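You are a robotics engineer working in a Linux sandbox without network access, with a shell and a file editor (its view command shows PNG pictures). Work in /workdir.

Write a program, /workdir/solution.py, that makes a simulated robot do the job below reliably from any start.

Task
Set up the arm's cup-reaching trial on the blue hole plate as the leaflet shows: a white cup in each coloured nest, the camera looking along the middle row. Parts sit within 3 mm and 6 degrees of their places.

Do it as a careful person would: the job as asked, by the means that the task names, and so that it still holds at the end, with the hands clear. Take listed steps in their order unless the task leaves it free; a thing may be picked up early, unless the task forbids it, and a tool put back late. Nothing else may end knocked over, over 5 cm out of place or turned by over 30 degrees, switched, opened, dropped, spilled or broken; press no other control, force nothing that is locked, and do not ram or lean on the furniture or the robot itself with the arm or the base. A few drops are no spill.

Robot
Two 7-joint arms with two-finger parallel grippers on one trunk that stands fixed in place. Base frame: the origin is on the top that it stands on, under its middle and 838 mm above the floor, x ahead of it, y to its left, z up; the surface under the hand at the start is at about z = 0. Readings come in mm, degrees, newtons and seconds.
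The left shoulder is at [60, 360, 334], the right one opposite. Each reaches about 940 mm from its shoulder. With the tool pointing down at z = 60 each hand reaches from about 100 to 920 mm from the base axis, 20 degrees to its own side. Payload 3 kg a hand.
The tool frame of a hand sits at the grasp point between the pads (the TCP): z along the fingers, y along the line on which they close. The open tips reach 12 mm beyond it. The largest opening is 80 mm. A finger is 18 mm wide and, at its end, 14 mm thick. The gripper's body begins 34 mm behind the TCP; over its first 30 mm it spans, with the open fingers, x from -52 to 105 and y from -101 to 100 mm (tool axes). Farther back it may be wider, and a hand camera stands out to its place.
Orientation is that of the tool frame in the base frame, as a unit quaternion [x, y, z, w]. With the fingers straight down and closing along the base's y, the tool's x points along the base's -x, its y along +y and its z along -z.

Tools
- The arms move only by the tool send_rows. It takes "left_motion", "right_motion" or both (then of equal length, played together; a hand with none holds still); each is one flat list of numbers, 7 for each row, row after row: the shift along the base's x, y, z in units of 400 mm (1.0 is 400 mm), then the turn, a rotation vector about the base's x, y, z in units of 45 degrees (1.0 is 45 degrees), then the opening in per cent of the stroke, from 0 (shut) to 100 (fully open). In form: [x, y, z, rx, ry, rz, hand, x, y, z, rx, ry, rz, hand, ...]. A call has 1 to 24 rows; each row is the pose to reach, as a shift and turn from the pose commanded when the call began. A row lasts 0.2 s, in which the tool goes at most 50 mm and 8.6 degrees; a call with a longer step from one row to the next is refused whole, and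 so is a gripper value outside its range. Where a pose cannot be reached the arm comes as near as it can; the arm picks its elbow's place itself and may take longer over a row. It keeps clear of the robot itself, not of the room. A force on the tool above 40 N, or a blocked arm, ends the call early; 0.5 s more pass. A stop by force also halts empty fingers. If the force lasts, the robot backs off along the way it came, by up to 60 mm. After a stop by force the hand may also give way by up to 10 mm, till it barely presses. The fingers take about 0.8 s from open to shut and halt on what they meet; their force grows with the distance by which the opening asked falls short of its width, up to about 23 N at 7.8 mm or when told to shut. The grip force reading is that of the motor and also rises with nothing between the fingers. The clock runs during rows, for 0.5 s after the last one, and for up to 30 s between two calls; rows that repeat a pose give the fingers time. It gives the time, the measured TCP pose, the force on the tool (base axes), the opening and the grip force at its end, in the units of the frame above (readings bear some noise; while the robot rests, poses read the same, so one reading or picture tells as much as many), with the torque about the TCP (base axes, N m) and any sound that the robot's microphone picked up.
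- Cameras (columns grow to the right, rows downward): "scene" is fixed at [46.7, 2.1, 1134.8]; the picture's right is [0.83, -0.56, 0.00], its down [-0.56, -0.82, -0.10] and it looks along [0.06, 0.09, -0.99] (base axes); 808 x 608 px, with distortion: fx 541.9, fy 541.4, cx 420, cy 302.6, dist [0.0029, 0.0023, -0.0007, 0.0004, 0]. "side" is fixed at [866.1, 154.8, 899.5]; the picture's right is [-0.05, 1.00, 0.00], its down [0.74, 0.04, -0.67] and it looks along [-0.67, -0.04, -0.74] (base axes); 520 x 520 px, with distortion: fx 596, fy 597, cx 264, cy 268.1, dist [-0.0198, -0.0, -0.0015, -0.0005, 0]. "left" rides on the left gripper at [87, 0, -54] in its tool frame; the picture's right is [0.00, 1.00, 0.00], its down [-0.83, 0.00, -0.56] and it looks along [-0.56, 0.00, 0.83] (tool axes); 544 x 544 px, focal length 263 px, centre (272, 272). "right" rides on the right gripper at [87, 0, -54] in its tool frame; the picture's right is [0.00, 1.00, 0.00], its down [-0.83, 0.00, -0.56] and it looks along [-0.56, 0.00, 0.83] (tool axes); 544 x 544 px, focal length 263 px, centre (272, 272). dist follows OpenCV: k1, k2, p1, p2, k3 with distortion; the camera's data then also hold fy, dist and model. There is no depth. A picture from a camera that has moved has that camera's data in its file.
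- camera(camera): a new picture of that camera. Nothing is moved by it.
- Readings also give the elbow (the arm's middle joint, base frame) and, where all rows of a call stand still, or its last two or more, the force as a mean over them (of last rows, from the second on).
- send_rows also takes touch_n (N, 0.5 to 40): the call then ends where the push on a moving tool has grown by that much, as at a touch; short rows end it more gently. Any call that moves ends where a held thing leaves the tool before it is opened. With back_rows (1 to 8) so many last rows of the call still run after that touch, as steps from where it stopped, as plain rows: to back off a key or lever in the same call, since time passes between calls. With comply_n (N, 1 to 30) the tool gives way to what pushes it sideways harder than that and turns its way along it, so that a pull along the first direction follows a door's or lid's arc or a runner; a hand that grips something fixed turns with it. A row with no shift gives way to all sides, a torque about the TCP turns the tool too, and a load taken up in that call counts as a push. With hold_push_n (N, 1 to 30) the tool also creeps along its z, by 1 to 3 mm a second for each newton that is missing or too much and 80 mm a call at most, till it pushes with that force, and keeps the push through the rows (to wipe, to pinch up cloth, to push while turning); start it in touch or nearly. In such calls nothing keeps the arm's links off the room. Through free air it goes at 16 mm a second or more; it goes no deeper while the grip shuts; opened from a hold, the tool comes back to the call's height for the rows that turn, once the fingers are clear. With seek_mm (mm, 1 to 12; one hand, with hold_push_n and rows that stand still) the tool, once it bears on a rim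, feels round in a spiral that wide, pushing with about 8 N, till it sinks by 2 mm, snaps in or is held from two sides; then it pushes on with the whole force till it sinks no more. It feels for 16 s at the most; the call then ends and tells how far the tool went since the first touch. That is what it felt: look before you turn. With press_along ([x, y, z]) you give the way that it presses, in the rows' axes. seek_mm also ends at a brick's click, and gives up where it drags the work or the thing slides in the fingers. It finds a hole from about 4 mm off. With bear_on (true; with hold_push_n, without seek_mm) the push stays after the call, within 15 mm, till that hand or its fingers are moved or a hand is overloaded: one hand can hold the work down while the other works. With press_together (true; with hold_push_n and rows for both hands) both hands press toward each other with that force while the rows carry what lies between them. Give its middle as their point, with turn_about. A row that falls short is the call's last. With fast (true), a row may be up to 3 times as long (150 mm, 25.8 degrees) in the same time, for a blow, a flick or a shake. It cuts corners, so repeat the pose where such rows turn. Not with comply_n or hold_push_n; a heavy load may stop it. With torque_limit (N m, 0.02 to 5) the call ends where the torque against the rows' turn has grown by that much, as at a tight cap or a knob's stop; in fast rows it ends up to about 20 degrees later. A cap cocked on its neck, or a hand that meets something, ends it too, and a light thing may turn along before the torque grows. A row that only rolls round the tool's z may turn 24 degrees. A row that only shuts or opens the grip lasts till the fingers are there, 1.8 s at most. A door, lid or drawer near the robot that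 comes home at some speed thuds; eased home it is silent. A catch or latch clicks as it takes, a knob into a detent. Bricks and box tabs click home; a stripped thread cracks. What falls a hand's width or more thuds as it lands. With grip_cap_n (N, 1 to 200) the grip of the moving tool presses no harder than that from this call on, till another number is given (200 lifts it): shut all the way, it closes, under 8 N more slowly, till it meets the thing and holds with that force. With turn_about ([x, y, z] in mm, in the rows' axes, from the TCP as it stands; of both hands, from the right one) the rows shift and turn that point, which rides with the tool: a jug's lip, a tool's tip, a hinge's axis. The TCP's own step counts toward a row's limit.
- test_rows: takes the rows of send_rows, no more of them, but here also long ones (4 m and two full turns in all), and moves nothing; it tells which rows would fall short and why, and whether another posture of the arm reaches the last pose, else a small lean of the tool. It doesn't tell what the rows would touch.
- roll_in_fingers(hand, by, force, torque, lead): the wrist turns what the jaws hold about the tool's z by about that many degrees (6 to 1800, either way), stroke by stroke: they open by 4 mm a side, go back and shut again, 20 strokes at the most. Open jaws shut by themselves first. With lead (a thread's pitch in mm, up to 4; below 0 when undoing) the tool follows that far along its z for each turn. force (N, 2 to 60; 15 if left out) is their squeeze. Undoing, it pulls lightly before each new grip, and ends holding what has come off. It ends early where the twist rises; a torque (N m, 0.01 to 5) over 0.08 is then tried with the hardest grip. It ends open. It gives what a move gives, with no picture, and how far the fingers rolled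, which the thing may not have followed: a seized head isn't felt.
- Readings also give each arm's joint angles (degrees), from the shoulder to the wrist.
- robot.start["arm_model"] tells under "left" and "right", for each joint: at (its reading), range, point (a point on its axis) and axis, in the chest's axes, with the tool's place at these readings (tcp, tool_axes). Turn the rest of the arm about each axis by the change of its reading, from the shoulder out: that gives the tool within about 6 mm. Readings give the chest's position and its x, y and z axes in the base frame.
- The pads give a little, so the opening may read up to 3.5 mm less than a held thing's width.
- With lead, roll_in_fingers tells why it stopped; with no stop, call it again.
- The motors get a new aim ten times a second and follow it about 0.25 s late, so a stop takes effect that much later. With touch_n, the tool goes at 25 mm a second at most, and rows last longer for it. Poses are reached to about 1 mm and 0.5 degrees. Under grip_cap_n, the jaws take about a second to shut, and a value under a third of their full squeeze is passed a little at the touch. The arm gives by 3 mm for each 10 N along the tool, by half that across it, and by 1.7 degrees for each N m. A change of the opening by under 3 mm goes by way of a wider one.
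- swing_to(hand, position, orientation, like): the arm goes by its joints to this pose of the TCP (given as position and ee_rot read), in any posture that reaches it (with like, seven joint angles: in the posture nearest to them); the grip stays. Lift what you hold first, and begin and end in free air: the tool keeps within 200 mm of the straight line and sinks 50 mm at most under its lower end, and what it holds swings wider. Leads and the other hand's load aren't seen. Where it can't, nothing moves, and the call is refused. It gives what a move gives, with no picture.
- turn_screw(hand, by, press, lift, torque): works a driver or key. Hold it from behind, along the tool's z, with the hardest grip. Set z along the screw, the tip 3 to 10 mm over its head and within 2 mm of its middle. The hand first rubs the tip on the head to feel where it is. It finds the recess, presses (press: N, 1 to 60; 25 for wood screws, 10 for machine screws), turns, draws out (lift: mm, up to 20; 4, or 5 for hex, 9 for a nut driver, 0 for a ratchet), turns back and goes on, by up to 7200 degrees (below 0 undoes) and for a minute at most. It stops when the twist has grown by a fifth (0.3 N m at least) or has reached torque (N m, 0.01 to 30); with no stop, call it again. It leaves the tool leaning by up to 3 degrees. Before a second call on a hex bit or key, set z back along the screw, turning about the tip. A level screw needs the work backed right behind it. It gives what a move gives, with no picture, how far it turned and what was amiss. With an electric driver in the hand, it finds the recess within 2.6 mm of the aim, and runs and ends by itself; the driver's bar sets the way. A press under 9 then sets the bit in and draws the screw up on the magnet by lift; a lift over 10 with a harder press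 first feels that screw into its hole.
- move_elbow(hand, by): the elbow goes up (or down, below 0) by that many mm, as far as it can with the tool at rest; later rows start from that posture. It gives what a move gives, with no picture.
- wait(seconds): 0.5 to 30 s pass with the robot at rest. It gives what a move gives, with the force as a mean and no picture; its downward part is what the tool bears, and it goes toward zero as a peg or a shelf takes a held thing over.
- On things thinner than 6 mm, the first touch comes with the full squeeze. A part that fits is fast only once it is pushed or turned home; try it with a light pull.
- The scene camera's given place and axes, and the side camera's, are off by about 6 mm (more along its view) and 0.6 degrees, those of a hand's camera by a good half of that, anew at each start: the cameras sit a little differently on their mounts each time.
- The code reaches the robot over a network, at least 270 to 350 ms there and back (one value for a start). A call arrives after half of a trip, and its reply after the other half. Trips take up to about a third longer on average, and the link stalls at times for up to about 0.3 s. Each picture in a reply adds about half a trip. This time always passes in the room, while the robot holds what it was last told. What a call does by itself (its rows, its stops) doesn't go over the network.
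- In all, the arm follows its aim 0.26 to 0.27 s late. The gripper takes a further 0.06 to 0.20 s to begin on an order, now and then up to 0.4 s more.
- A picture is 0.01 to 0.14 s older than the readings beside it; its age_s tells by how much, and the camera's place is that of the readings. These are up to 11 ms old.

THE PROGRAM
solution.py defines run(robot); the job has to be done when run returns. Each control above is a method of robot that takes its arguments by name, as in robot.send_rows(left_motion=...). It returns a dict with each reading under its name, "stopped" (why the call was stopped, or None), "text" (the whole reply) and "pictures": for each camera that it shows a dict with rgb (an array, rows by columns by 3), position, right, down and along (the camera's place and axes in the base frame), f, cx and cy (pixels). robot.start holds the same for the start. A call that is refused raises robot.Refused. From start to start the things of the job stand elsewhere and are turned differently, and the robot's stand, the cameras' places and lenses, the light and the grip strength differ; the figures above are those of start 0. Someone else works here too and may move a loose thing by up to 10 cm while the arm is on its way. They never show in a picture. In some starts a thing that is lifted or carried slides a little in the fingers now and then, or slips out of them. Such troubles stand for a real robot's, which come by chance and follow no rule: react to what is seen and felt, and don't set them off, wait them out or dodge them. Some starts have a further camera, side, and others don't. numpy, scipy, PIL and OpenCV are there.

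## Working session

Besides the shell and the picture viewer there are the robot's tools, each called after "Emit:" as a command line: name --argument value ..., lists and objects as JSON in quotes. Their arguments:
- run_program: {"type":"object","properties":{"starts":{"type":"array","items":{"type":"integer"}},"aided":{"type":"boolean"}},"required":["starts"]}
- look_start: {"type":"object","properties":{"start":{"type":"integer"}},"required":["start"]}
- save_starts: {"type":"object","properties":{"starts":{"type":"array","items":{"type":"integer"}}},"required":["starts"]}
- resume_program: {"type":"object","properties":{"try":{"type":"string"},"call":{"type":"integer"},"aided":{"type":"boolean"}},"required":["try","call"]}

Start 0 reads:
time: 0.0
left_position: [433.1, 354.6, 335.1]
left_ee_rot: [0.0, 1.0, 0.0, 0.0]
left_contact_force: [1.0, 0.5, 0.1]
left_ft_torque: [-0.04, -0.01, -0.01]
left_width: 79.9
left_grip_force: 0.0
left_joint angles: [1.1, -31.3, -0.3, 148.9, -0.2, 62.4, 0.9]
left_elbow: [-29.4, 361.9, 646.4]
right_position: [643.6, -74.8, 272.4]
right_ee_rot: [0.0, 1.0, 0.0, 0.0]
right_contact_force: [0.2, -0.8, -0.6]
right_ft_torque: [0.0, 0.01, -0.01]
right_width: 80.0
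right_grip_force: 0.1
right_joint angles: [21.0, 20.6, 5.7, 99.6, -2.3, 59.8, 27.5]
right_elbow: [231.5, -285.0, 601.6]
chest position: [0.0, -0.1, 334.1]
chest axes: [[1.0, -0.0002, 0.0], [0.0002, 1.0, 0.0], [0.0, 0.0, 1.0]]
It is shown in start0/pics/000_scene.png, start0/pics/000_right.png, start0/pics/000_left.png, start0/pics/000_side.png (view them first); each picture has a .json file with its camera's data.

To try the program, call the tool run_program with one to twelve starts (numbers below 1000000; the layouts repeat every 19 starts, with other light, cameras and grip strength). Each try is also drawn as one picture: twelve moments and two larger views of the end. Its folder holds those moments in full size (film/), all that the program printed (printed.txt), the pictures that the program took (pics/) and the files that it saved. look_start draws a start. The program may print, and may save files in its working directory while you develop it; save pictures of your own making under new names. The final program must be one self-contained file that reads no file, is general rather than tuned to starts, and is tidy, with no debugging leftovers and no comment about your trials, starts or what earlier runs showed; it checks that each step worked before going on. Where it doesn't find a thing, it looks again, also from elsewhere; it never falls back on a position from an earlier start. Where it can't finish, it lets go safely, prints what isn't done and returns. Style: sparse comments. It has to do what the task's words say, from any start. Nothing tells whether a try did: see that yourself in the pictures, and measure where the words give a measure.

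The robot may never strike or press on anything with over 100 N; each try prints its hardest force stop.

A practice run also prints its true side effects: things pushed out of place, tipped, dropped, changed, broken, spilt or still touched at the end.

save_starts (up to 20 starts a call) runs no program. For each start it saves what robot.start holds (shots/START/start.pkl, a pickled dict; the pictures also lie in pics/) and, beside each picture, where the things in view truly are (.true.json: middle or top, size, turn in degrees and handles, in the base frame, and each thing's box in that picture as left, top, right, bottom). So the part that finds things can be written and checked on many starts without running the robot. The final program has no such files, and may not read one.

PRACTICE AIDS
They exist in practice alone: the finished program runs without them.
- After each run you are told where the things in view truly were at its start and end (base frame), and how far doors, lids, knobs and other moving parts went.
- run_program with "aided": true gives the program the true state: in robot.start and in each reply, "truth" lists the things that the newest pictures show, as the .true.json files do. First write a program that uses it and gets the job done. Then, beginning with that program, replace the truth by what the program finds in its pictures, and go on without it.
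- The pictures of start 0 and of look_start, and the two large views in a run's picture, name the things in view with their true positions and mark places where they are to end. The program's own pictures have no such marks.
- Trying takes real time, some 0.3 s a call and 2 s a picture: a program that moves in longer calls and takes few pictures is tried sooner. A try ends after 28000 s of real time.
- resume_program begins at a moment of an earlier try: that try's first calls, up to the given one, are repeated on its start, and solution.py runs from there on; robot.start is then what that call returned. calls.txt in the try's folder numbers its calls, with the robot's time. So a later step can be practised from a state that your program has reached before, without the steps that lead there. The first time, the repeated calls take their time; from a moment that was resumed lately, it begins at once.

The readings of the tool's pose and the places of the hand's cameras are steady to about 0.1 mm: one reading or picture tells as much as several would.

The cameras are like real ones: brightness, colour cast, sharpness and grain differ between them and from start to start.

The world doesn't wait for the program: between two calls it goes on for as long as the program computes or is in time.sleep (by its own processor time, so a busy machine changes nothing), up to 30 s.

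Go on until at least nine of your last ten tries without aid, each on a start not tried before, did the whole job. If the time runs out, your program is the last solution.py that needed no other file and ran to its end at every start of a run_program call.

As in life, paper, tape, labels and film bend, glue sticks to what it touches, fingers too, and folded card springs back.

```bash
cd /workdir; ls -laR . | head -50; cat start0/pics/*.json
```

```text
.:
total 16
drwxr-xr-x  4 agent agent 4096 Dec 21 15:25 .
drwxr-xr-x 22 root  root  4096 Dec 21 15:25 ..
drwxr-xr-x  2 agent agent 4096 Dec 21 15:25 pics
drwxr-xr-x  3 agent agent 4096 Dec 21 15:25 start0

./pics:
total 8
drwxr-xr-x 2 agent agent 4096 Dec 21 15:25 .
drwxr-xr-x 4 agent agent 4096 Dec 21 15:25 ..

./start0:
total 12
drwxr-xr-x 3 agent agent 4096 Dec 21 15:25 .
drwxr-xr-x 4 agent agent 4096 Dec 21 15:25 ..
drwxr-xr-x 2 agent agent 4096 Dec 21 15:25 pics

./start0/pics:
total 1772
drwxr-xr-x 2 agent agent   4096 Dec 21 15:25 .
drwxr-xr-x 3 agent agent   4096 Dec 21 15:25 ..
-rw-r--r-- 1 agent agent    191 Jan  1  1970 000_left.json
-rw-r--r-- 1 agent agent 408571 Jan  1  1970 000_left.png
-rw-r--r-- 1 agent agent    194 Jan  1  1970 000_right.json
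-rw-r--r-- 1 agent agent 367661 Jan  1  1970 000_right.png
-rw-r--r-- 1 agent agent    270 Jan  1  1970 000_scene.json
-rw-r--r-- 1 agent agent 647220 Jan  1  1970 000_scene.png
-rw-r--r-- 1 agent agent    273 Jan  1  1970 000_side.json
-rw-r--r-- 1 agent agent 357714 Jan  1  1970 000_side.png
{"position": [345.9, 354.6, 388.7], "right": [0.0002, 1.0, -0.0005], "down": [0.8272, 0.0001, 0.562], "along": [0.562, -0.0006, -0.8272], "f": 263.0, "cx": 272.0, "cy": 272.0, "age_s": 0.022}{"position": [557.4, -74.5, 326.2], "right": [0.0004, 1.0, -0.0003], "down": [0.8269, -0.0002, 0.5624], "along": [0.5624, -0.0004, -0.8269], "f": 263.0, "cx": 272.0, "cy": 272.0, "age_s": 0.047}{"position": [46.7, 2.1, 1134.8], "right": [0.829, -0.5593, 0.0], "down": [-0.5563, -0.8245, -0.1031], "along": [0.0577, 0.0855, -0.9947], "f": 541.9, "cx": 420.0, "cy": 302.6, "fy": 541.4, "dist": [0.0029, 0.0023, -0.0007, 0.0004, 0], "model": "radial", "age_s": 0.057}{"position": [866.1, 154.8, 899.5], "right": [-0.0548, 0.9985, 0.0], "down": [0.7402, 0.0406, -0.6712], "along": [-0.6702, -0.0368, -0.7413], "f": 596.0, "cx": 264.0, "cy": 268.1, "fy": 597.0, "dist": [-0.0198, -0.0, -0.0015, -0.0005, 0], "model": "radial", "age_s": 0.063}
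```

View /workdir/start0/pics/000_scene.png

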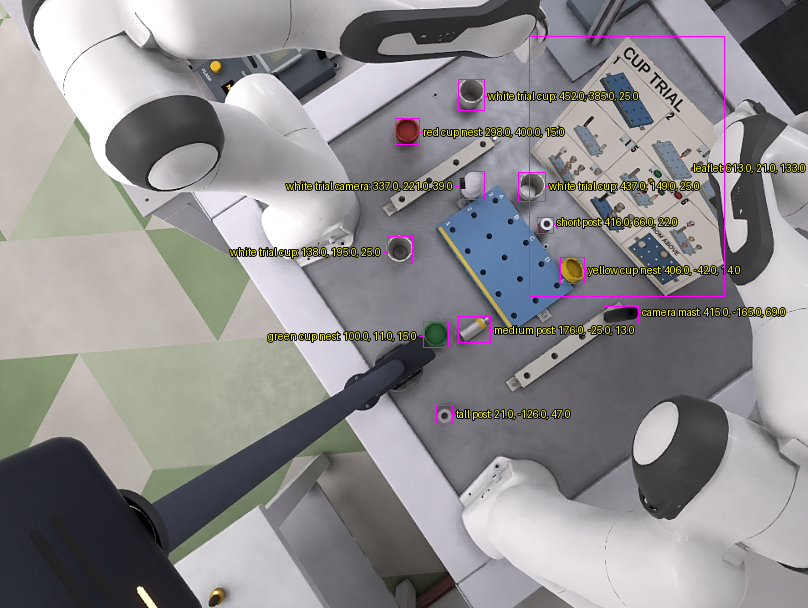

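View /workdir/start0/pics/000_right.png

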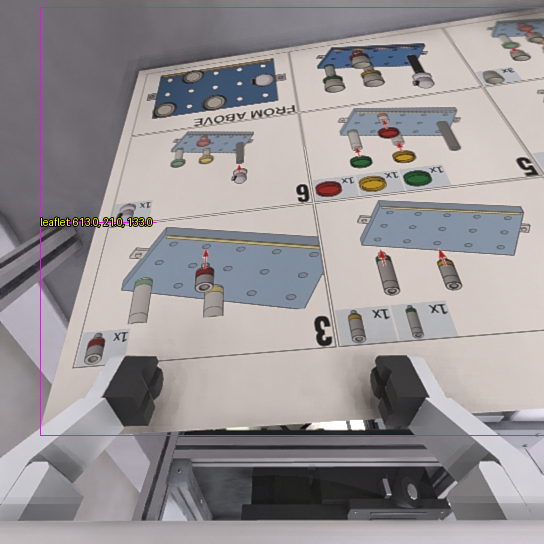

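View /workdir/start0/pics/000_left.png

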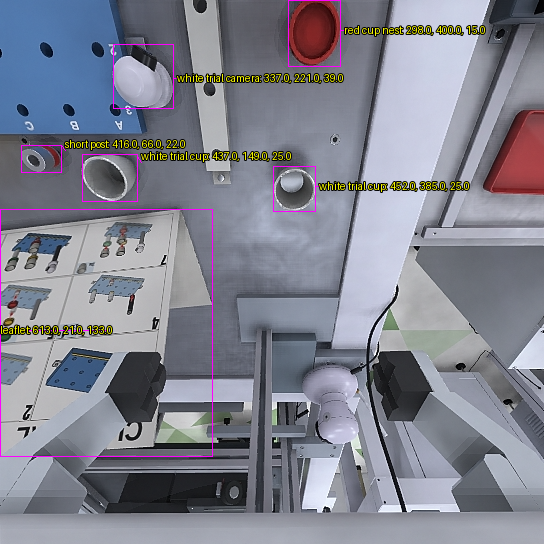

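View /workdir/start0/pics/000_side.png

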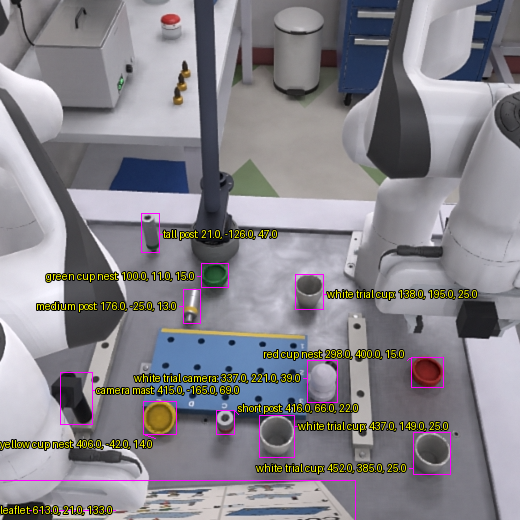

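Emit:
save_starts --starts '[0,1,2,3,4,5,6,7,8,9,10,11,12,13,14,15,16,17,18]'

```text
shots/0: start.pkl, pics/000_scene.true.json, pics/000_right.true.json, pics/000_left.true.json, pics/000_side.true.json
shots/1: start.pkl, pics/000_scene.true.json, pics/000_right.true.json, pics/000_left.true.json, pics/000_side.true.json
shots/2: start.pkl, pics/000_scene.true.json, pics/000_right.true.json, pics/000_left.true.json, pics/000_side.true.json
shots/3: start.pkl, pics/000_scene.true.json, pics/000_right.true.json, pics/000_left.true.json, pics/000_side.true.json
shots/4: start.pkl, pics/000_scene.true.json, pics/000_right.true.json, pics/000_left.true.json, pics/000_side.true.json
shots/5: start.pkl, pics/000_scene.true.json, pics/000_right.true.json, pics/000_left.true.json, pics/000_side.true.json
shots/6: start.pkl, pics/000_scene.true.json, pics/000_right.true.json, pics/000_left.true.json, pics/000_side.true.json
shots/7: start.pkl, pics/000_scene.true.json, pics/000_right.true.json, pics/000_left.true.json, pics/000_side.true.json
shots/8: start.pkl, pics/000_scene.true.json, pics/000_right.true.json, pics/000_left.true.json, pics/000_side.true.json
shots/9: start.pkl, pics/000_scene.true.json, pics/000_right.true.json, pics/000_left.true.json, pics/000_side.true.json
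shots/10: start.pkl, pics/000_scene.true.json, pics/000_right.true.json, pics/000_left.true.json, pics/000_side.true.json
shots/11: start.pkl, pics/000_scene.true.json, pics/000_right.true.json, pics/000_left.true.json, pics/000_side.true.json
shots/12: start.pkl, pics/000_scene.true.json, pics/000_right.true.json, pics/000_left.true.json, pics/000_side.true.json
shots/13: start.pkl, pics/000_scene.true.json, pics/000_right.true.json, pics/000_left.true.json, pics/000_side.true.json
shots/14: start.pkl, pics/000_scene.true.json, pics/000_right.true.json, pics/000_left.true.json, pics/000_side.true.json
shots/15: start.pkl, pics/000_scene.true.json, pics/000_right.true.json, pics/000_left.true.json, pics/000_side.true.json
shots/16: start.pkl, pics/000_scene.true.json, pics/000_right.true.json, pics/000_left.true.json, pics/000_side.true.json
shots/17: start.pkl, pics/000_scene.true.json, pics/000_right.true.json, pics/000_left.true.json, pics/000_side.true.json
shots/18: start.pkl, pics/000_scene.true.json, pics/000_right.true.json, pics/000_left.true.json, pics/000_side.true.json
```

```bash
cd /workdir; nproc; free -g; python3 -c "import sys,numpy,scipy,cv2,PIL;print(sys.version,numpy.__version__,scipy.__version__,cv2.__version__,PIL.__version__)"; pip list 2>/dev/null
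```

```text
2
               total        used        free      shared  buff/cache   available
Mem:               3           0           3           0           0           3
Swap:              0           0           0
3.13.15 (main, Aug  5 2026, 12:25:43) [GCC 15.3.0] 2.3.5 1.16.1 4.12.0 12.3.0
```

```bash
cd /workdir; ls -la shots/0 shots/0/pics; cat shots/0/pics/000_scene.true.json; echo; cat shots/1/pics/000_scene.true.json; echo; python3 -c "
import pickle
s=pickle.load(open('shots/0/start.pkl','rb'))
for k,v in s.items():
    if k=='pictures':
        for c,p in v.items(): print(c,{a:(b if a!='rgb' else b.shape) for a,b in p.items()})
    else: print(k,':',v)
"
```

```text
shots/0:
total 3984
drwxr-xr-x  3 agent agent    4096 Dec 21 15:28 .
drwxr-xr-x 21 agent agent    4096 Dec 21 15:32 ..
drwxr-xr-x  2 agent agent    4096 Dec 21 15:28 pics
-rw-r--r--  1 agent agent 4065842 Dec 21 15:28 start.pkl

shots/0/pics:
total 1788
drwxr-xr-x 2 agent agent   4096 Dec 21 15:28 .
drwxr-xr-x 3 agent agent   4096 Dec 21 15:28 ..
-rw-r--r-- 1 agent agent    191 Jan  1  1970 000_left.json
-rw-r--r-- 1 agent agent 406261 Jan  1  1970 000_left.png
-rw-r--r-- 1 agent agent   1862 Jan  1  1970 000_left.true.json
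-rw-r--r-- 1 agent agent    194 Jan  1  1970 000_right.json
-rw-r--r-- 1 agent agent 380450 Jan  1  1970 000_right.png
-rw-r--r-- 1 agent agent   1723 Jan  1  1970 000_right.true.json
-rw-r--r-- 1 agent agent    270 Jan  1  1970 000_scene.json
-rw-r--r-- 1 agent agent 650562 Jan  1  1970 000_scene.png
-rw-r--r-- 1 agent agent   2043 Jan  1  1970 000_scene.true.json
-rw-r--r-- 1 agent agent    273 Jan  1  1970 000_side.json
-rw-r--r-- 1 agent agent 347209 Jan  1  1970 000_side.png
-rw-r--r-- 1 agent agent   2042 Jan  1  1970 000_side.true.json
{"time_s": 0.0, "things": [{"name": "short post", "centre": [416.0, 66.0, 22.0], "size": [26.0, 26.0, 44.0], "yaw": -50.0, "tilt": 0, "foot_top_z": [0.0, 44.0], "box": [537, 217, 553, 233]}, {"name": "red cup nest", "centre": [298.0, 400.0, 15.0], "size": [52.0, 52.0, 29.0], "yaw": 6.0, "tilt": 0, "foot_top_z": [0.0, 29.0], "box": [395, 118, 419, 144]}, {"name": "white trial cup", "centre": [138.0, 195.0, 25.0], "size": [54.0, 52.0, 50.0], "yaw": 92.0, "tilt": 0, "foot_top_z": [0.0, 51.0], "box": [387, 236, 412, 263]}, {"name": "medium post", "centre": [176.0, -25.0, 13.0], "size": [26.0, 26.0, 69.0], "yaw": -91.0, "tilt": 90, "foot_top_z": [-3.0, 29.0], "box": [458, 316, 490, 342]}, {"name": "yellow cup nest", "centre": [406.0, -42.0, 14.0], "size": [52.0, 52.0, 29.0], "yaw": -82.0, "tilt": 34, "foot_top_z": [-15.0, 43.0], "box": [560, 257, 584, 283]}, {"name": "white trial cup", "centre": [452.0, 385.0, 25.0], "size": [54.0, 52.0, 50.0], "yaw": 59.0, "tilt": 0, "foot_top_z": [0.0, 51.0], "box": [458, 79, 484, 110]}, {"name": "tall post", "centre": [21.0, -126.0, 47.0], "size": [26.0, 26.0, 94.0], "yaw": 143.0, "tilt": 0, "foot_top_z": [0.0, 94.0], "box": [436, 405, 452, 423]}, {"name": "green cup nest", "centre": [100.0, 11.0, 15.0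], "size": [52.0, 52.0, 29.0], "yaw": 111.0, "tilt": 0, "foot_top_z": [0.0, 29.0], "box": [423, 321, 448, 347]}, {"name": "white trial cup", "centre": [437.0, 149.0, 25.0], "size": [54.0, 52.0, 50.0], "yaw": -3.0, "tilt": 0, "foot_top_z": [0.0, 51.0], "box": [518, 172, 545, 201]}, {"name": "camera mast", "centre": [415.0, -165.0, 69.0], "size": [26.0, 26.0, 129.0], "yaw": -90.0, "tilt": 0, "foot_top_z": [4.0, 133.0], "box": [603, 306, 638, 323]}, {"name": "white trial camera", "centre": [337.0, 221.0, 39.0], "size": [46.0, 52.0, 77.0], "yaw": -121.0, "tilt": 0, "foot_top_z": [0.0, 77.0], "box": [459, 171, 484, 199]}, {"name": "leaflet", "centre": [613.0, 21.0, 133.0], "size": [420.0, 193.0, 265.0], "yaw": -83.0, "tilt": 0, "foot_top_z": [0.0, 265.0], "box": [529, 36, 724, 296]}]}
{"time_s": 0.0, "things": [{"name": "short post", "centre": [401.0, -158.0, 22.0], "size": [26.0, 26.0, 44.0], "yaw": 83.0, "tilt": 0, "foot_top_z": [0.0, 44.0], "box": [533, 275, 554, 298]}, {"name": "red cup nest", "centre": [140.0, 75.0, 15.0], "size": [52.0, 52.0, 29.0], "yaw": -58.0, "tilt": 0, "foot_top_z": [0.0, 29.0], "box": [362, 439, 401, 479]}, {"name": "white trial cup", "centre": [280.0, 196.0, 25.0], "size": [54.0, 52.0, 50.0], "yaw": -151.0, "tilt": 0, "foot_top_z": [0.0, 51.0], "box": [280, 337, 318, 378]}, {"name": "medium post", "centre": [262.0, -280.0, 35.0], "size": [26.0, 26.0, 69.0], "yaw": 173.0, "tilt": 0, "foot_top_z": [0.0, 69.0], "box": [622, 358, 652, 389]}, {"name": "yellow cup nest", "centre": [265.0, 367.0, 15.0], "size": [52.0, 52.0, 29.0], "yaw": -54.0, "tilt": 0, "foot_top_z": [0.0, 29.0], "box": [162, 351, 201, 389]}, {"name": "white trial cup", "centre": [392.0, 320.0, 25.0], "size": [54.0, 52.0, 50.0], "yaw": -119.0, "tilt": 0, "foot_top_z": [0.0, 51.0], "box":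 [203, 266, 241, 307]}, {"name": "tall post", "centre": [507.0, -301.0, 47.0], "size": [26.0, 26.0, 94.0], "yaw": 118.0, "tilt": 0, "foot_top_z": [0.0, 94.0], "box": [620, 197, 651, 239]}, {"name": "green cup nest", "centre": [105.0, -54.0, 15.0], "size": [52.0, 52.0, 29.0], "yaw": -116.0, "tilt": 0, "foot_top_z": [0.0, 29.0], "box": [458, 466, 497, 507]}, {"name": "white trial cup", "centre": [478.0, 322.0, 25.0], "size": [54.0, 52.0, 50.0], "yaw": 95.0, "tilt": 0, "foot_top_z": [0.0, 51.0], "box": [209, 216, 246, 257]}, {"name": "camera mast", "centre": [415.0, -215.0, 69.0], "size": [26.0, 26.0, 129.0], "yaw": -90.0, "tilt": 0, "foot_top_z": [4.0, 133.0], "box": [570, 237, 605, 290]}, {"name": "white trial camera", "centre": [172.0, 169.0, 39.0], "size": [46.0, 52.0, 77.0], "yaw": -168.0, "tilt": 0, "foot_top_z": [0.0, 77.0], "box": [291, 412, 334, 453]}, {"name": "leaflet", "centre": [600.0, -18.0, 133.0], "size": [420.0, 193.0, 265.0], "yaw": -85.0, "tilt": 0, "foot_top_z": [0.0, 265.0], "box": [296, 33, 607, 242]}, {"name": "cell camera head", "centre": [877.0, 431.0, 123.0], "handles": [[877.0, 431.0, 142.0]], "moves": "turns", "axis": [0.0, 0.0, 1.0], "pivot": [877.0, 431.0, 84.0], "now": 0.0, "shut_open": [-90.0, 90.0], "box": [153, -15, 203, 29]}, {"name": "camera lead", "centre": [802.0, 521.0, 19.0], "corners": [[819.0, 489.0, 48.0], [797.0, 538.0, -27.0], [797.0, 538.0, -27.0], [819.0, 489.0, 48.0]], "top_z": 48.0, "box": [132, 57, 154, 89]}, {"name": "cell camera lens", "centre": [898.0, 406.0, 132.0], "handles": [[900.0, 403.0, 132.0]], "moves": "turns", "axis": [-0.77, -0.64, 0.0], "pivot": [877.0, 431.0, 132.0], "now": -0.1, "shut_open": [-15.0, 60.0], "box": [198, -15, 205, -3]}]}
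stopped : None
text : time: 0.0
left_position: [433.1, 354.6, 335.1]
left_ee_rot: [0.0, 1.0, 0.0, 0.0]
left_contact_force: [1.0, 0.5, 0.1]
left_ft_torque: [-0.04, -0.01, -0.01]
left_width: 79.9
left_grip_force: 0.0
left_joint angles: [1.1, -31.3, -0.3, 148.9, -0.2, 62.4, 0.9]
left_elbow: [-29.4, 361.9, 646.4]
right_position: [643.6, -74.8, 272.4]
right_ee_rot: [0.0, 1.0, 0.0, 0.0]
right_contact_force: [0.2, -0.8, -0.6]
right_ft_torque: [0.0, 0.01, -0.01]
right_width: 80.0
right_grip_force: 0.1
right_joint angles: [21.0, 20.6, 5.7, 99.6, -2.3, 59.8, 27.5]
right_elbow: [231.5, -285.0, 601.6]
chest position: [0.0, -0.1, 334.1]
chest axes: [[1.0, -0.0002, 0.0], [0.0002, 1.0, 0.0], [0.0, 0.0, 1.0]]
time : 0.0
left_position : [433.1, 354.6, 335.1]
left_ee_rot : [0.0, 1.0, 0.0, 0.0]
left_contact_force : [1.0, 0.5, 0.1]
left_ft_torque : [-0.04, -0.01, -0.01]
left_width : 79.9
left_grip_force : 0.0
left_joint angles : [1.1, -31.3, -0.3, 148.9, -0.2, 62.4, 0.9]
left_elbow : [-29.4, 361.9, 646.4]
right_position : [643.6, -74.8, 272.4]
right_ee_rot : [0.0, 1.0, 0.0, 0.0]
right_contact_force : [0.2, -0.8, -0.6]
right_ft_torque : [0.0, 0.01, -0.01]
right_width : 80.0
right_grip_force : 0.1
right_joint angles : [21.0, 20.6, 5.7, 99.6, -2.3, 59.8, 27.5]
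right_elbow : [231.5, -285.0, 601.6]
chest position : [0.0, -0.1, 334.1]
chest axes : [[1.0, -0.0002, 0.0], [0.0002, 1.0, 0.0], [0.0, 0.0, 1.0]]
scene {'position': array([  46.7,    2.1, 1134.8]), 'right': array([ 0.829 , -0.5593,  0.    ]), 'down': array([-0.5563, -0.8245, -0.1031]), 'along': array([ 0.0577,  0.0855, -0.9947]), 'f': 541.9, 'cx': 420.0, 'cy': 302.6, 'fy': 541.4, 'dist': array([ 0.0029,  0.0023, -0.0007,  0.0004,  0.    ]), 'model': 'radial', 'age_s': 0.057, 'rgb': (608, 808, 3)}
right {'position': array([557.4, -74.5, 326.2]), 'right': array([ 4.e-04,  1.e+00, -3.e-04]), 'down': array([ 8.269e-01, -2.000e-04,  5.624e-01]), 'along': array([ 5.624e-01, -4.000e-04, -8.269e-01]), 'f': 263.0, 'cx': 272.0, 'cy': 272.0, 'age_s': 0.047, 'rgb': (544, 544, 3)}
left {'position': array([345.9, 354.6, 388.7]), 'right': array([ 2.e-04,  1.e+00, -5.e-04]), 'down': array([8.272e-01, 1.000e-04, 5.620e-01]), 'along': array([ 5.620e-01, -6.000e-04, -8.272e-01]), 'f': 263.0, 'cx': 272.0, 'cy': 272.0, 'age_s': 0.022, 'rgb': (544, 544, 3)}
side {'position': array([866.1, 154.8, 899.5]), 'right': array([-0.0548,  0.9985,  0.    ]), 'down': array([ 0.7402,  0.0406, -0.6712]), 'along': array([-0.6702, -0.0368, -0.7413]), 'f': 596.0, 'cx': 264.0, 'cy': 268.1, 'fy': 597.0, 'dist': array([-0.0198, -0.    , -0.0015, -0.0005,  0.    ]), 'model': 'radial', 'age_s': 0.063, 'rgb': (520, 520, 3)}
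arm_model : {'left': {'at': [1.09, -31.25, -0.27, 148.87, -0.16, 62.39, 0.93], 'range': [[-164.0, 164.0], [-99.0, 99.0], [-164.0, 164.0], [6.0, 174.0], [-164.0, 164.0], [-33.0, 179.0], [-209.0, 119.0]], 'point': [[60.0, 360.0, 0.0], [60.0, 360.0, 0.0], [-103.9, 363.1, 270.2], [-33.4, 362.2, 313.0], [345.1, 356.2, 208.0], [345.1, 356.2, 208.0], [433.0, 354.8, 101.0]], 'axis': [[0.0, 0.0, -1.0], [0.0191, 0.9998, 0.0], [0.5187, -0.0099, -0.8549], [0.0151, 0.9999, -0.0024], [-0.8859, 0.0145, 0.4636], [0.0164, 0.9999, 0.0001], [0.0001, -0.0001, 1.0]], 'slides': [False, False, False, False, False, False, False], 'tcp': [433.0, 354.8, 1.0], 'tool_axes': [[-1.0, 0.0002, 0.0001], [0.0002, 1.0, 0.0001], [-0.0001, 0.0001, -1.0]]}, 'right': {'at': [21.0, 20.64, 5.72, 99.6, -2.31, 59.85, 27.54], 'range': [[-164.0, 164.0], [-99.0, 99.0], [-164.0, 164.0], [6.0, 174.0], [-164.0, 164.0], [-33.0, 179.0], [-209.0, 119.0]], 'point': [[60.0, -360.0, 0.0], [60.0, -360.0, 0.0], [164.0, -320.1, 295.7], [232.8, -284.9, 266.8], [565.6, -115.3, 145.3], [565.6, -115.3, 145.3], [643.6, -74.6, 38.4]], 'axis': [[0.0, 0.0, 1.0], [-0.3584, 0.9336, 0.0], [0.3292, 0.1264, 0.9358], [-0.4436, 0.8955, 0.0351], [0.767, 0.3996, -0.502], [-0.462, 0.8869, 0.0002], [0.0002, 0.0003, -1.0]], 'slides': [False, False, False, False, False, False, False], 'tcp': [643.7, -74.5, -61.6], 'tool_axes': [[-1.0, 0.0005, -0.0002], [0.0005, 1.0, 0.0003], [0.0002, 0.0003, -1.0]]}}
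```

```bash
cd /workdir; mkdir -p dev; cat > dev/mont.py <<'E'
import cv2,numpy as np,sys
def mont(files,cols,size,out):
    ims=[]
    for f in files:
        im=cv2.imread(f) if isinstance(f,str) else f
        s=min(size[0]/im.shape[1],size[1]/im.shape[0])
        im=cv2.resize(im,None,fx=s,fy=s,interpolation=cv2.INTER_AREA if s<1 else cv2.INTER_CUBIC)
        c=np.zeros((size[1],size[0],3),np.uint8); c[:im.shape[0],:im.shape[1]]=im[:size[1],:size[0]]
        if isinstance(f,str): cv2.putText(c,f[-32:],(3,14),0,.5,(0,255,255),1)
        ims.append(c)
    while len(ims)%cols: ims.append(np.zeros_like(ims[0]))
    cv2.imwrite(out,np.vstack([np.hstack(ims[i:i+cols]) for i in range(0,len(ims),cols)]))
if __name__=='__main__':
    mont(sys.argv[5:],int(sys.argv[2]),(int(sys.argv[3]),int(sys.argv[4])),sys.argv[1])
E
python3 dev/mont.py dev/m1.png 2 808 608 shots/{1,2,3,4}/pics/000_scene.png
python3 dev/mont.py dev/m2.png 2 808 608 shots/{5,6,7,8}/pics/000_scene.png
python3 dev/mont.py dev/m3.png 2 808 608 shots/{9,10,11,12}/pics/000_scene.png
python3 dev/mont.py dev/m4.png 2 808 608 shots/{13,14,15,16,17,18}/pics/000_scene.png
python3 - <<'E'
import json,pickle
for i in range(19):
    s=pickle.load(open(f'shots/{i}/start.pkl','rb'))
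    T={}
    print('---',i,s['left_position'],s['right_position'],s['left_ee_rot'],s['right_ee_rot'],s['chest position'],{c:(p['rgb'].shape[:2],round(p['f']),p['position'].round().tolist()) for c,p in s['pictures'].items()})
    t=json.load(open(f'shots/{i}/pics/000_scene.true.json'))['things']
    print('   ',' | '.join(f"{x['name'].replace('white trial ','').replace('cup nest','n').replace(' post','')} {[int(a) for a in x['centre']]} y{int(x['yaw'])}"+(f" T{x['tilt']}" if x['tilt'] else '') for x in t if 'yaw' in x))
E
```

```text
--- 0 [433.1, 354.6, 335.1] [643.6, -74.8, 272.4] [0.0, 1.0, 0.0, 0.0] [0.0, 1.0, 0.0, 0.0] [0.0, -0.1, 334.1] {'scene': ((608, 808), 542, [47.0, 2.0, 1135.0]), 'right': ((544, 544), 263, [557.0, -74.0, 326.0]), 'left': ((544, 544), 263, [346.0, 355.0, 389.0]), 'side': ((520, 520), 596, [866.0, 155.0, 900.0])}
    short [416, 66, 22] y-50 | red n [298, 400, 15] y6 | cup [138, 195, 25] y92 | medium [176, -25, 13] y-91 T90 | yellow n [406, -42, 14] y-82 T34 | cup [452, 385, 25] y59 | tall [21, -126, 47] y143 | green n [100, 11, 15] y111 | cup [437, 149, 25] y-3 | camera mast [415, -165, 69] y-90 | camera [337, 221, 39] y-121 | leaflet [613, 21, 133] y-83
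--- 1 [509.3, 438.1, 329.9] [483.7, -37.5, 262.2] [0.0, 1.0, 0.0, 0.0] [0.0, 1.0, 0.0, 0.0] [-0.1, -0.2, 334.1] {'scene': ((608, 808), 726, [-76.0, 25.0, 1024.0]), 'right': ((544, 544), 263, [397.0, -37.0, 316.0]), 'left': ((544, 544), 263, [422.0, 438.0, 384.0]), 'side': ((520, 520), 368, [979.0, 210.0, 748.0])}
    short [401, -158, 22] y83 | red n [140, 75, 15] y-58 | cup [280, 196, 25] y-151 | medium [262, -280, 35] y173 | yellow n [265, 367, 15] y-54 | cup [392, 320, 25] y-119 | tall [507, -301, 47] y118 | green n [105, -54, 15] y-116 | cup [478, 322, 25] y95 | camera mast [415, -215, 69] y-90 | camera [172, 169, 39] y-168 | leaflet [600, -18, 133] y-85
--- 2 [571.3, 392.6, 256.1] [664.3, -70.7, 301.8] [0.0, 1.0, 0.0, 0.0] [0.0, 1.0, 0.0, 0.0] [0.1, -0.0, 334.1] {'scene': ((608, 808), 509, [-116.0, 161.0, 1046.0]), 'right': ((544, 544), 263, [578.0, -70.0, 356.0]), 'left': ((544, 544), 263, [484.0, 392.0, 310.0]), 'side': ((520, 520), 649, [568.0, -565.0, 777.0])}
    short [76, -132, 22] y164 | red n [169, 100, 15] y-14 | cup [73, 205, 25] y48 | medium [192, -81, 35] y-43 | yellow n [422, 41, 14] y-150 T34 | cup [310, 371, 25] y6 | tall [123, -60, 47] y-69 | green n [508, 291, 15] y119 | cup [292, 272, 25] y157 | camera mast [415, -215, 69] y-90 | camera [429, 172, 39] y-70 | leaflet [609, -5, 133] y-82 | cell camera [876, 452, 87] y-90
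--- 3 [523.5, 388.7, 270.9] [652.9, -36.1, 243.1] [0.0, 1.0, 0.0, 0.0] [0.0, 1.0, 0.0, 0.0] [0.1, 0.1, 333.8] {'scene': ((608, 808), 522, [-99.0, -92.0, 1013.0]), 'right': ((544, 544), 263, [567.0, -36.0, 297.0]), 'left': ((544, 544), 263, [437.0, 388.0, 325.0]), 'side': ((520, 520), 637, [547.0, -514.0, 840.0])}
    short [210, -310, 22] y83 | red n [297, 191, 15] y117 | cup [377, 353, 25] y75 | medium [38, 80, 35] y-67 | yellow n [110, -52, 14] y-174 T34 | cup [406, 242, 25] y-164 | tall [85, -127, 47] y16 | green n [323, 54, 14] y92 T34 | cup [250, 346, 25] y-132 | camera mast [315, -215, 69] y-90 | camera [52, 157, 39] y178 | leaflet [473, -102, 133] y-91 | cell camera [776, 451, 87] y-90
--- 4 [526.5, 320.0, 275.0] [537.1, -87.8, 313.6] [0.0, 1.0, 0.0, 0.0] [0.0, 1.0, 0.0, 0.0] [0.2, 0.1, 334.1] {'scene': ((608, 808), 492, [72.0, -178.0, 992.0]), 'right': ((544, 544), 263, [450.0, -87.0, 367.0]), 'left': ((544, 544), 263, [440.0, 319.0, 329.0]), 'side': ((520, 520), 582, [218.0, 782.0, 688.0])}
    short [440, -54, 22] y106 | red n [208, -42, 14] y-176 T34 | cup [138, 56, 25] y86 | medium [426, -142, 35] y51 | yellow n [442, 91, 15] y-104 | cup [137, 150, 25] y129 | tall [170, -145, 13] y2 T90 | green n [366, 195, 14] y112 T34 | cup [307, 359, 25] y53 | camera mast [415, -215, 69] y-90 | camera [494, 297, 39] y18 | leaflet [588, 6, 133] y-89 | cell camera [876, 452, 87] y-90
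--- 5 [552.6, 381.5, 256.5] [572.0, -96.8, 288.1] [0.0, 1.0, 0.0, 0.0] [0.0, 1.0, 0.0, 0.0] [-0.0, 0.0, 334.0] {'scene': ((608, 808), 625, [-35.0, -176.0, 1020.0]), 'right': ((544, 544), 263, [486.0, -97.0, 342.0]), 'left': ((544, 544), 263, [466.0, 382.0, 310.0]), 'side': ((520, 520), 565, [255.0, 801.0, 729.0])}
    short [255, 10, 26] y10 | red n [330, 171, 14] y-96 T34 | cup [260, 323, 25] y41 | medium [182, 16, 35] y-115 | yellow n [97, 101, 15] y-55 | cup [518, 320, 25] y73 | tall [101, 33, 47] y-18 | green n [139, -77, 15] y66 | cup [436, 196, 25] y-28 | camera mast [415, -215, 69] y-90 | camera [418, -113, 39] y42 | leaflet [594, -31, 133] y-93 | cell camera [876, 452, 87] y-90
--- 6 [501.5, 446.8, 313.0] [522.5, 17.8, 274.8] [0.0, 1.0, 0.0, 0.0] [0.0, 1.0, 0.0, 0.0] [0.0, 0.2, 334.0] {'scene': ((608, 808), 652, [59.0, 158.0, 1097.0]), 'right': ((544, 544), 263, [436.0, 18.0, 329.0]), 'left': ((544, 544), 263, [415.0, 447.0, 367.0]), 'side': ((520, 520), 696, [309.0, 716.0, 869.0])}
    short [119, -136, 22] y-47 | red n [124, -17, 15] y160 | cup [98, 185, 25] y-5 | medium [23, -127, 35] y-89 | yellow n [424, 10, 15] y104 | cup [340, 335, 25] y1 | tall [99, 67, 47] y-85 | green n [317, 189, 15] y-75 | cup [429, 324, 25] y-40 | camera mast [415, -215, 69] y-90 | camera [412, 235, 43] y-90 | leaflet [624, 1, 133] y-89
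--- 7 [543.3, 215.0, 316.3] [576.9, -248.8, 263.9] [0.0, 1.0, 0.0, 0.0] [0.0, 1.0, 0.0, 0.0] [-0.0, -0.1, 333.9] {'scene': ((608, 808), 774, [-82.0, -82.0, 1033.0]), 'right': ((544, 544), 263, [490.0, -249.0, 318.0]), 'left': ((544, 544), 263, [457.0, 216.0, 370.0]), 'side': ((520, 520), 569, [426.0, 780.0, 645.0])}
    short [332, -314, 22] y121 | red n [323, 309, 15] y114 | cup [105, 208, 25] y47 | medium [91, -48, 35] y171 | yellow n [162, 48, 15] y108 | cup [491, 318, 25] y176 | tall [433, -135, 47] y11 | green n [197, -43, 14] y55 T34 | cup [407, 355, 25] y-20 | camera mast [415, -215, 69] y-90 | camera [445, -47, 24] y80 T78 | leaflet [577, 13, 133] y-91
--- 8 [525.1, 421.0, 323.6] [675.8, -41.0, 306.5] [0.0, 1.0, 0.0, 0.0] [0.0, 1.0, 0.0, 0.0] [0.2, -0.1, 334.1] {'scene': ((608, 808), 404, [-95.0, 2.0, 887.0]), 'right': ((544, 544), 263, [589.0, -41.0, 360.0]), 'left': ((544, 544), 263, [439.0, 421.0, 378.0]), 'side': ((520, 520), 586, [162.0, 680.0, 806.0])}
    short [347, -251, 22] y157 | red n [347, 198, 14] y-72 T34 | cup [476, 279, 25] y102 | medium [162, 18, 35] y26 | yellow n [512, 369, 15] y67 | cup [430, 189, 25] y-60 | tall [177, 78, 47] y6 | green n [210, -90, 14] y-111 T34 | cup [412, 364, 25] y116 | camera mast [415, -215, 69] y-90 | camera [453, 84, 21] y102 T93 | leaflet [618, -68, 133] y-80 | cell camera [876, 451, 87] y-90
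--- 9 [454.9, 378.8, 344.9] [635.5, -79.6, 254.6] [0.0, 1.0, 0.0, 0.0] [0.0, 1.0, 0.0, 0.0] [0.1, 0.1, 334.0] {'scene': ((608, 808), 526, [111.0, -135.0, 998.0]), 'right': ((544, 544), 263, [548.0, -79.0, 309.0]), 'left': ((544, 544), 263, [368.0, 378.0, 399.0]), 'side': ((520, 520), 549, [449.0, -587.0, 699.0])}
    short [183, 63, 22] y-141 | red n [431, 81, 15] y148 | cup [169, 149, 25] y-98 | medium [433, -9, 35] y-139 | yellow n [307, 199, 14] y156 T34 | cup [269, 347, 25] y-66 | tall [319, -174, 47] y52 | green n [53, 149, 15] y-92 | cup [480, 305, 25] y31 | camera mast [415, -215, 69] y-90 | camera [386, 186, 29] y-179 T59 | leaflet [620, -47, 133] y-81
--- 10 [375.9, 431.8, 275.3] [579.9, 38.5, 305.6] [0.0, 1.0, 0.0, 0.0] [0.0, 1.0, 0.0, 0.0] [0.1, -0.0, 333.9] {'scene': ((608, 808), 839, [61.0, 117.0, 1015.0]), 'right': ((544, 544), 263, [494.0, 39.0, 359.0]), 'left': ((544, 544), 263, [289.0, 432.0, 329.0]), 'side': ((520, 520), 621, [490.0, -497.0, 800.0])}
    short [180, -39, 13] y87 T90 | red n [264, 168, 14] y-158 T34 | cup [250, 320, 25] y-159 | medium [235, -289, 35] y-1 | yellow n [126, 72, 15] y-46 | cup [402, 330, 25] y23 | tall [447, -63, 13] y-96 T90 | green n [141, -110, 15] y164 | cup [374, 187, 25] y-63 | camera mast [415, -215, 69] y-90 | camera [517, 367, 39] y123 | leaflet [616, -64, 133] y-81
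--- 11 [458.3, 466.4, 323.3] [556.1, -62.9, 303.8] [0.0, 1.0, 0.0, 0.0] [0.0, 1.0, 0.0, 0.0] [-0.1, -0.1, 334.0] {'scene': ((608, 808), 558, [-34.0, -141.0, 1019.0]), 'right': ((544, 544), 263, [470.0, -63.0, 358.0]), 'left': ((544, 544), 263, [372.0, 467.0, 377.0]), 'side': ((520, 520), 696, [364.0, 1133.0, 863.0])}
    short [448, -105, 22] y76 | red n [427, 127, 15] y-61 | cup [243, 306, 25] y-5 | medium [277, -285, 35] y46 | yellow n [339, 177, 14] y73 T34 | cup [348, 285, 25] y-36 | tall [176, -72, 47] y-14 | green n [108, 79, 15] y90 | cup [475, 331, 25] y-113 | camera mast [415, -215, 69] y-90 | camera [179, 128, 21] y-86 T93 | leaflet [605, -8, 133] y-86
--- 12 [497.6, 451.2, 289.8] [522.2, -84.2, 247.2] [0.0, 1.0, 0.0, 0.0] [0.0, 1.0, 0.0, 0.0] [0.0, 0.0, 334.1] {'scene': ((608, 808), 708, [12.0, 178.0, 1056.0]), 'right': ((544, 544), 263, [436.0, -84.0, 301.0]), 'left': ((544, 544), 263, [411.0, 452.0, 344.0]), 'side': ((520, 520), 578, [895.0, 462.0, 716.0])}
    short [223, -250, 22] y-136 | red n [199, -17, 15] y-158 | cup [383, 347, 25] y108 | medium [70, 48, 35] y31 | yellow n [95, 196, 15] y-68 | cup [152, 78, 25] y133 | tall [439, -123, 47] y-87 | green n [266, 167, 14] y26 T34 | cup [504, 272, 25] y139 | camera mast [415, -215, 69] y-90 | camera [277, 314, 39] y-5 | leaflet [597, -30, 133] y-85 | cell camera [876, 452, 87] y-90
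--- 13 [438.1, 419.4, 325.4] [617.6, -58.7, 317.1] [0.0, 1.0, 0.0, 0.0] [0.0, 1.0, 0.0, 0.0] [-0.2, 0.1, 334.0] {'scene': ((608, 808), 683, [19.0, 118.0, 1089.0]), 'right': ((544, 544), 263, [531.0, -59.0, 371.0]), 'left': ((544, 544), 263, [351.0, 420.0, 379.0]), 'side': ((520, 520), 696, [490.0, -590.0, 814.0])}
    short [164, -265, 22] y15 | red n [311, 199, 14] y104 T34 | cup [229, 347, 25] y69 | medium [445, 75, 35] y21 | yellow n [161, 52, 15] y-52 | cup [110, 229, 25] y169 | tall [177, -19, 13] y-97 T90 | green n [155, -124, 15] y27 | cup [470, 329, 25] y165 | camera mast [415, -215, 69] y-90 | camera [421, 139, 39] y164 | leaflet [585, -42, 133] y-89
--- 14 [482.7, 413.7, 327.1] [485.0, -19.7, 253.4] [0.0, 1.0, 0.0, 0.0] [0.0, 1.0, 0.0, 0.0] [-0.1, 0.0, 334.0] {'scene': ((608, 808), 839, [-104.0, -88.0, 1118.0]), 'right': ((544, 544), 263, [398.0, -20.0, 308.0]), 'left': ((544, 544), 263, [396.0, 414.0, 381.0]), 'side': ((520, 520), 395, [789.0, 194.0, 894.0])}
    short [441, 61, 22] y174 | red n [425, -62, 15] y34 | cup [418, 356, 25] y94 | medium [187, -33, 35] y-177 | yellow n [263, 305, 15] y-112 | cup [332, 388, 25] y-179 | tall [449, -327, 47] y-143 | green n [132, -131, 15] y-156 | cup [48, 205, 25] y-9 | camera mast [415, -215, 69] y-90 | camera [263, 168, 39] y-58 | leaflet [579, 10, 133] y-90
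--- 15 [520.4, 431.8, 292.2] [615.1, -186.9, 336.4] [0.0, 1.0, 0.0, 0.0] [0.0, 1.0, 0.0, 0.0] [-0.0, 0.3, 333.9] {'scene': ((608, 808), 554, [-45.0, 152.0, 1065.0]), 'right': ((544, 544), 263, [528.0, -187.0, 390.0]), 'left': ((544, 544), 263, [434.0, 432.0, 346.0]), 'side': ((520, 520), 598, [788.0, 370.0, 867.0])}
    short [236, -269, 22] y74 | red n [160, -21, 15] y171 | cup [254, 321, 25] y-80 | medium [75, -41, 35] y-62 | yellow n [419, 279, 14] y-168 T34 | cup [425, 72, 25] y94 | tall [448, -106, 47] y81 | green n [254, 189, 15] y-7 | cup [103, 95, 25] y118 | camera mast [415, -215, 69] y-90 | camera [171, 78, 24] y90 T93 | leaflet [606, -25, 133] y-85 | cell camera [876, 451, 87] y-90
--- 16 [526.9, 419.4, 328.8] [557.8, -47.4, 293.9] [0.0, 1.0, 0.0, 0.0] [0.0, 1.0, 0.0, 0.0] [0.0, 0.0, 334.0] {'scene': ((608, 808), 642, [11.0, 61.0, 1108.0]), 'right': ((544, 544), 263, [471.0, -48.0, 348.0]), 'left': ((544, 544), 263, [441.0, 420.0, 382.0]), 'side': ((520, 520), 575, [146.0, 716.0, 864.0])}
    short [263, -139, 22] y125 | red n [175, -117, 15] y-129 | cup [104, 83, 25] y-151 | medium [448, -277, 35] y-162 | yellow n [409, 174, 14] y92 T34 | cup [84, 209, 25] y-65 | tall [450, -66, 13] y87 T90 | green n [500, 304, 15] y-116 | cup [382, 334, 25] y-97 | camera mast [415, -215, 69] y-90 | camera [233, 311, 23] y-8 T93 | leaflet [621, -49, 133] y-98 | cell camera [876, 451, 87] y-90
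--- 17 [439.5, 471.4, 341.1] [571.8, -17.4, 267.6] [0.0, 1.0, 0.0, 0.0] [0.0, 1.0, 0.0, 0.0] [0.2, -0.2, 334.1] {'scene': ((608, 808), 641, [-88.0, 108.0, 1014.0]), 'right': ((544, 544), 263, [485.0, -18.0, 322.0]), 'left': ((544, 544), 263, [353.0, 472.0, 395.0]), 'side': ((520, 520), 570, [716.0, 416.0, 856.0])}
    short [116, -60, 22] y61 | red n [413, 312, 15] y-129 | cup [272, 317, 25] y-38 | medium [443, -155, 35] y-67 | yellow n [387, 399, 15] y156 | cup [117, 43, 25] y178 | tall [356, -159, 47] y-15 | green n [418, 35, 14] y164 T34 | cup [503, 313, 25] y150 | camera mast [415, -215, 69] y-90 | camera [418, 159, 24] y175 T93 | leaflet [618, -44, 133] y-98
--- 18 [491.0, 470.4, 326.3] [484.5, -26.6, 245.9] [0.0, 1.0, 0.0, 0.0] [0.0, 1.0, 0.0, 0.0] [-0.1, 0.1, 334.1] {'scene': ((608, 808), 652, [-99.0, 111.0, 1040.0]), 'right': ((544, 544), 263, [398.0, -26.0, 300.0]), 'left': ((544, 544), 263, [404.0, 471.0, 380.0]), 'side': ((520, 520), 423, [71.0, 777.0, 807.0])}
    short [165, -211, 22] y-98 | red n [412, 96, 14] y-88 T34 | cup [127, 202, 25] y77 | medium [100, 16, 35] y178 | yellow n [207, 185, 14] y-90 T34 | cup [177, 421, 25] y-18 | tall [414, -114, 47] y-66 | green n [429, 197, 15] y74 | cup [463, 445, 25] y72 | camera mast [415, -165, 69] y-90 | camera [299, 360, 39] y-96 | leaflet [616, -18, 133] y-99
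```

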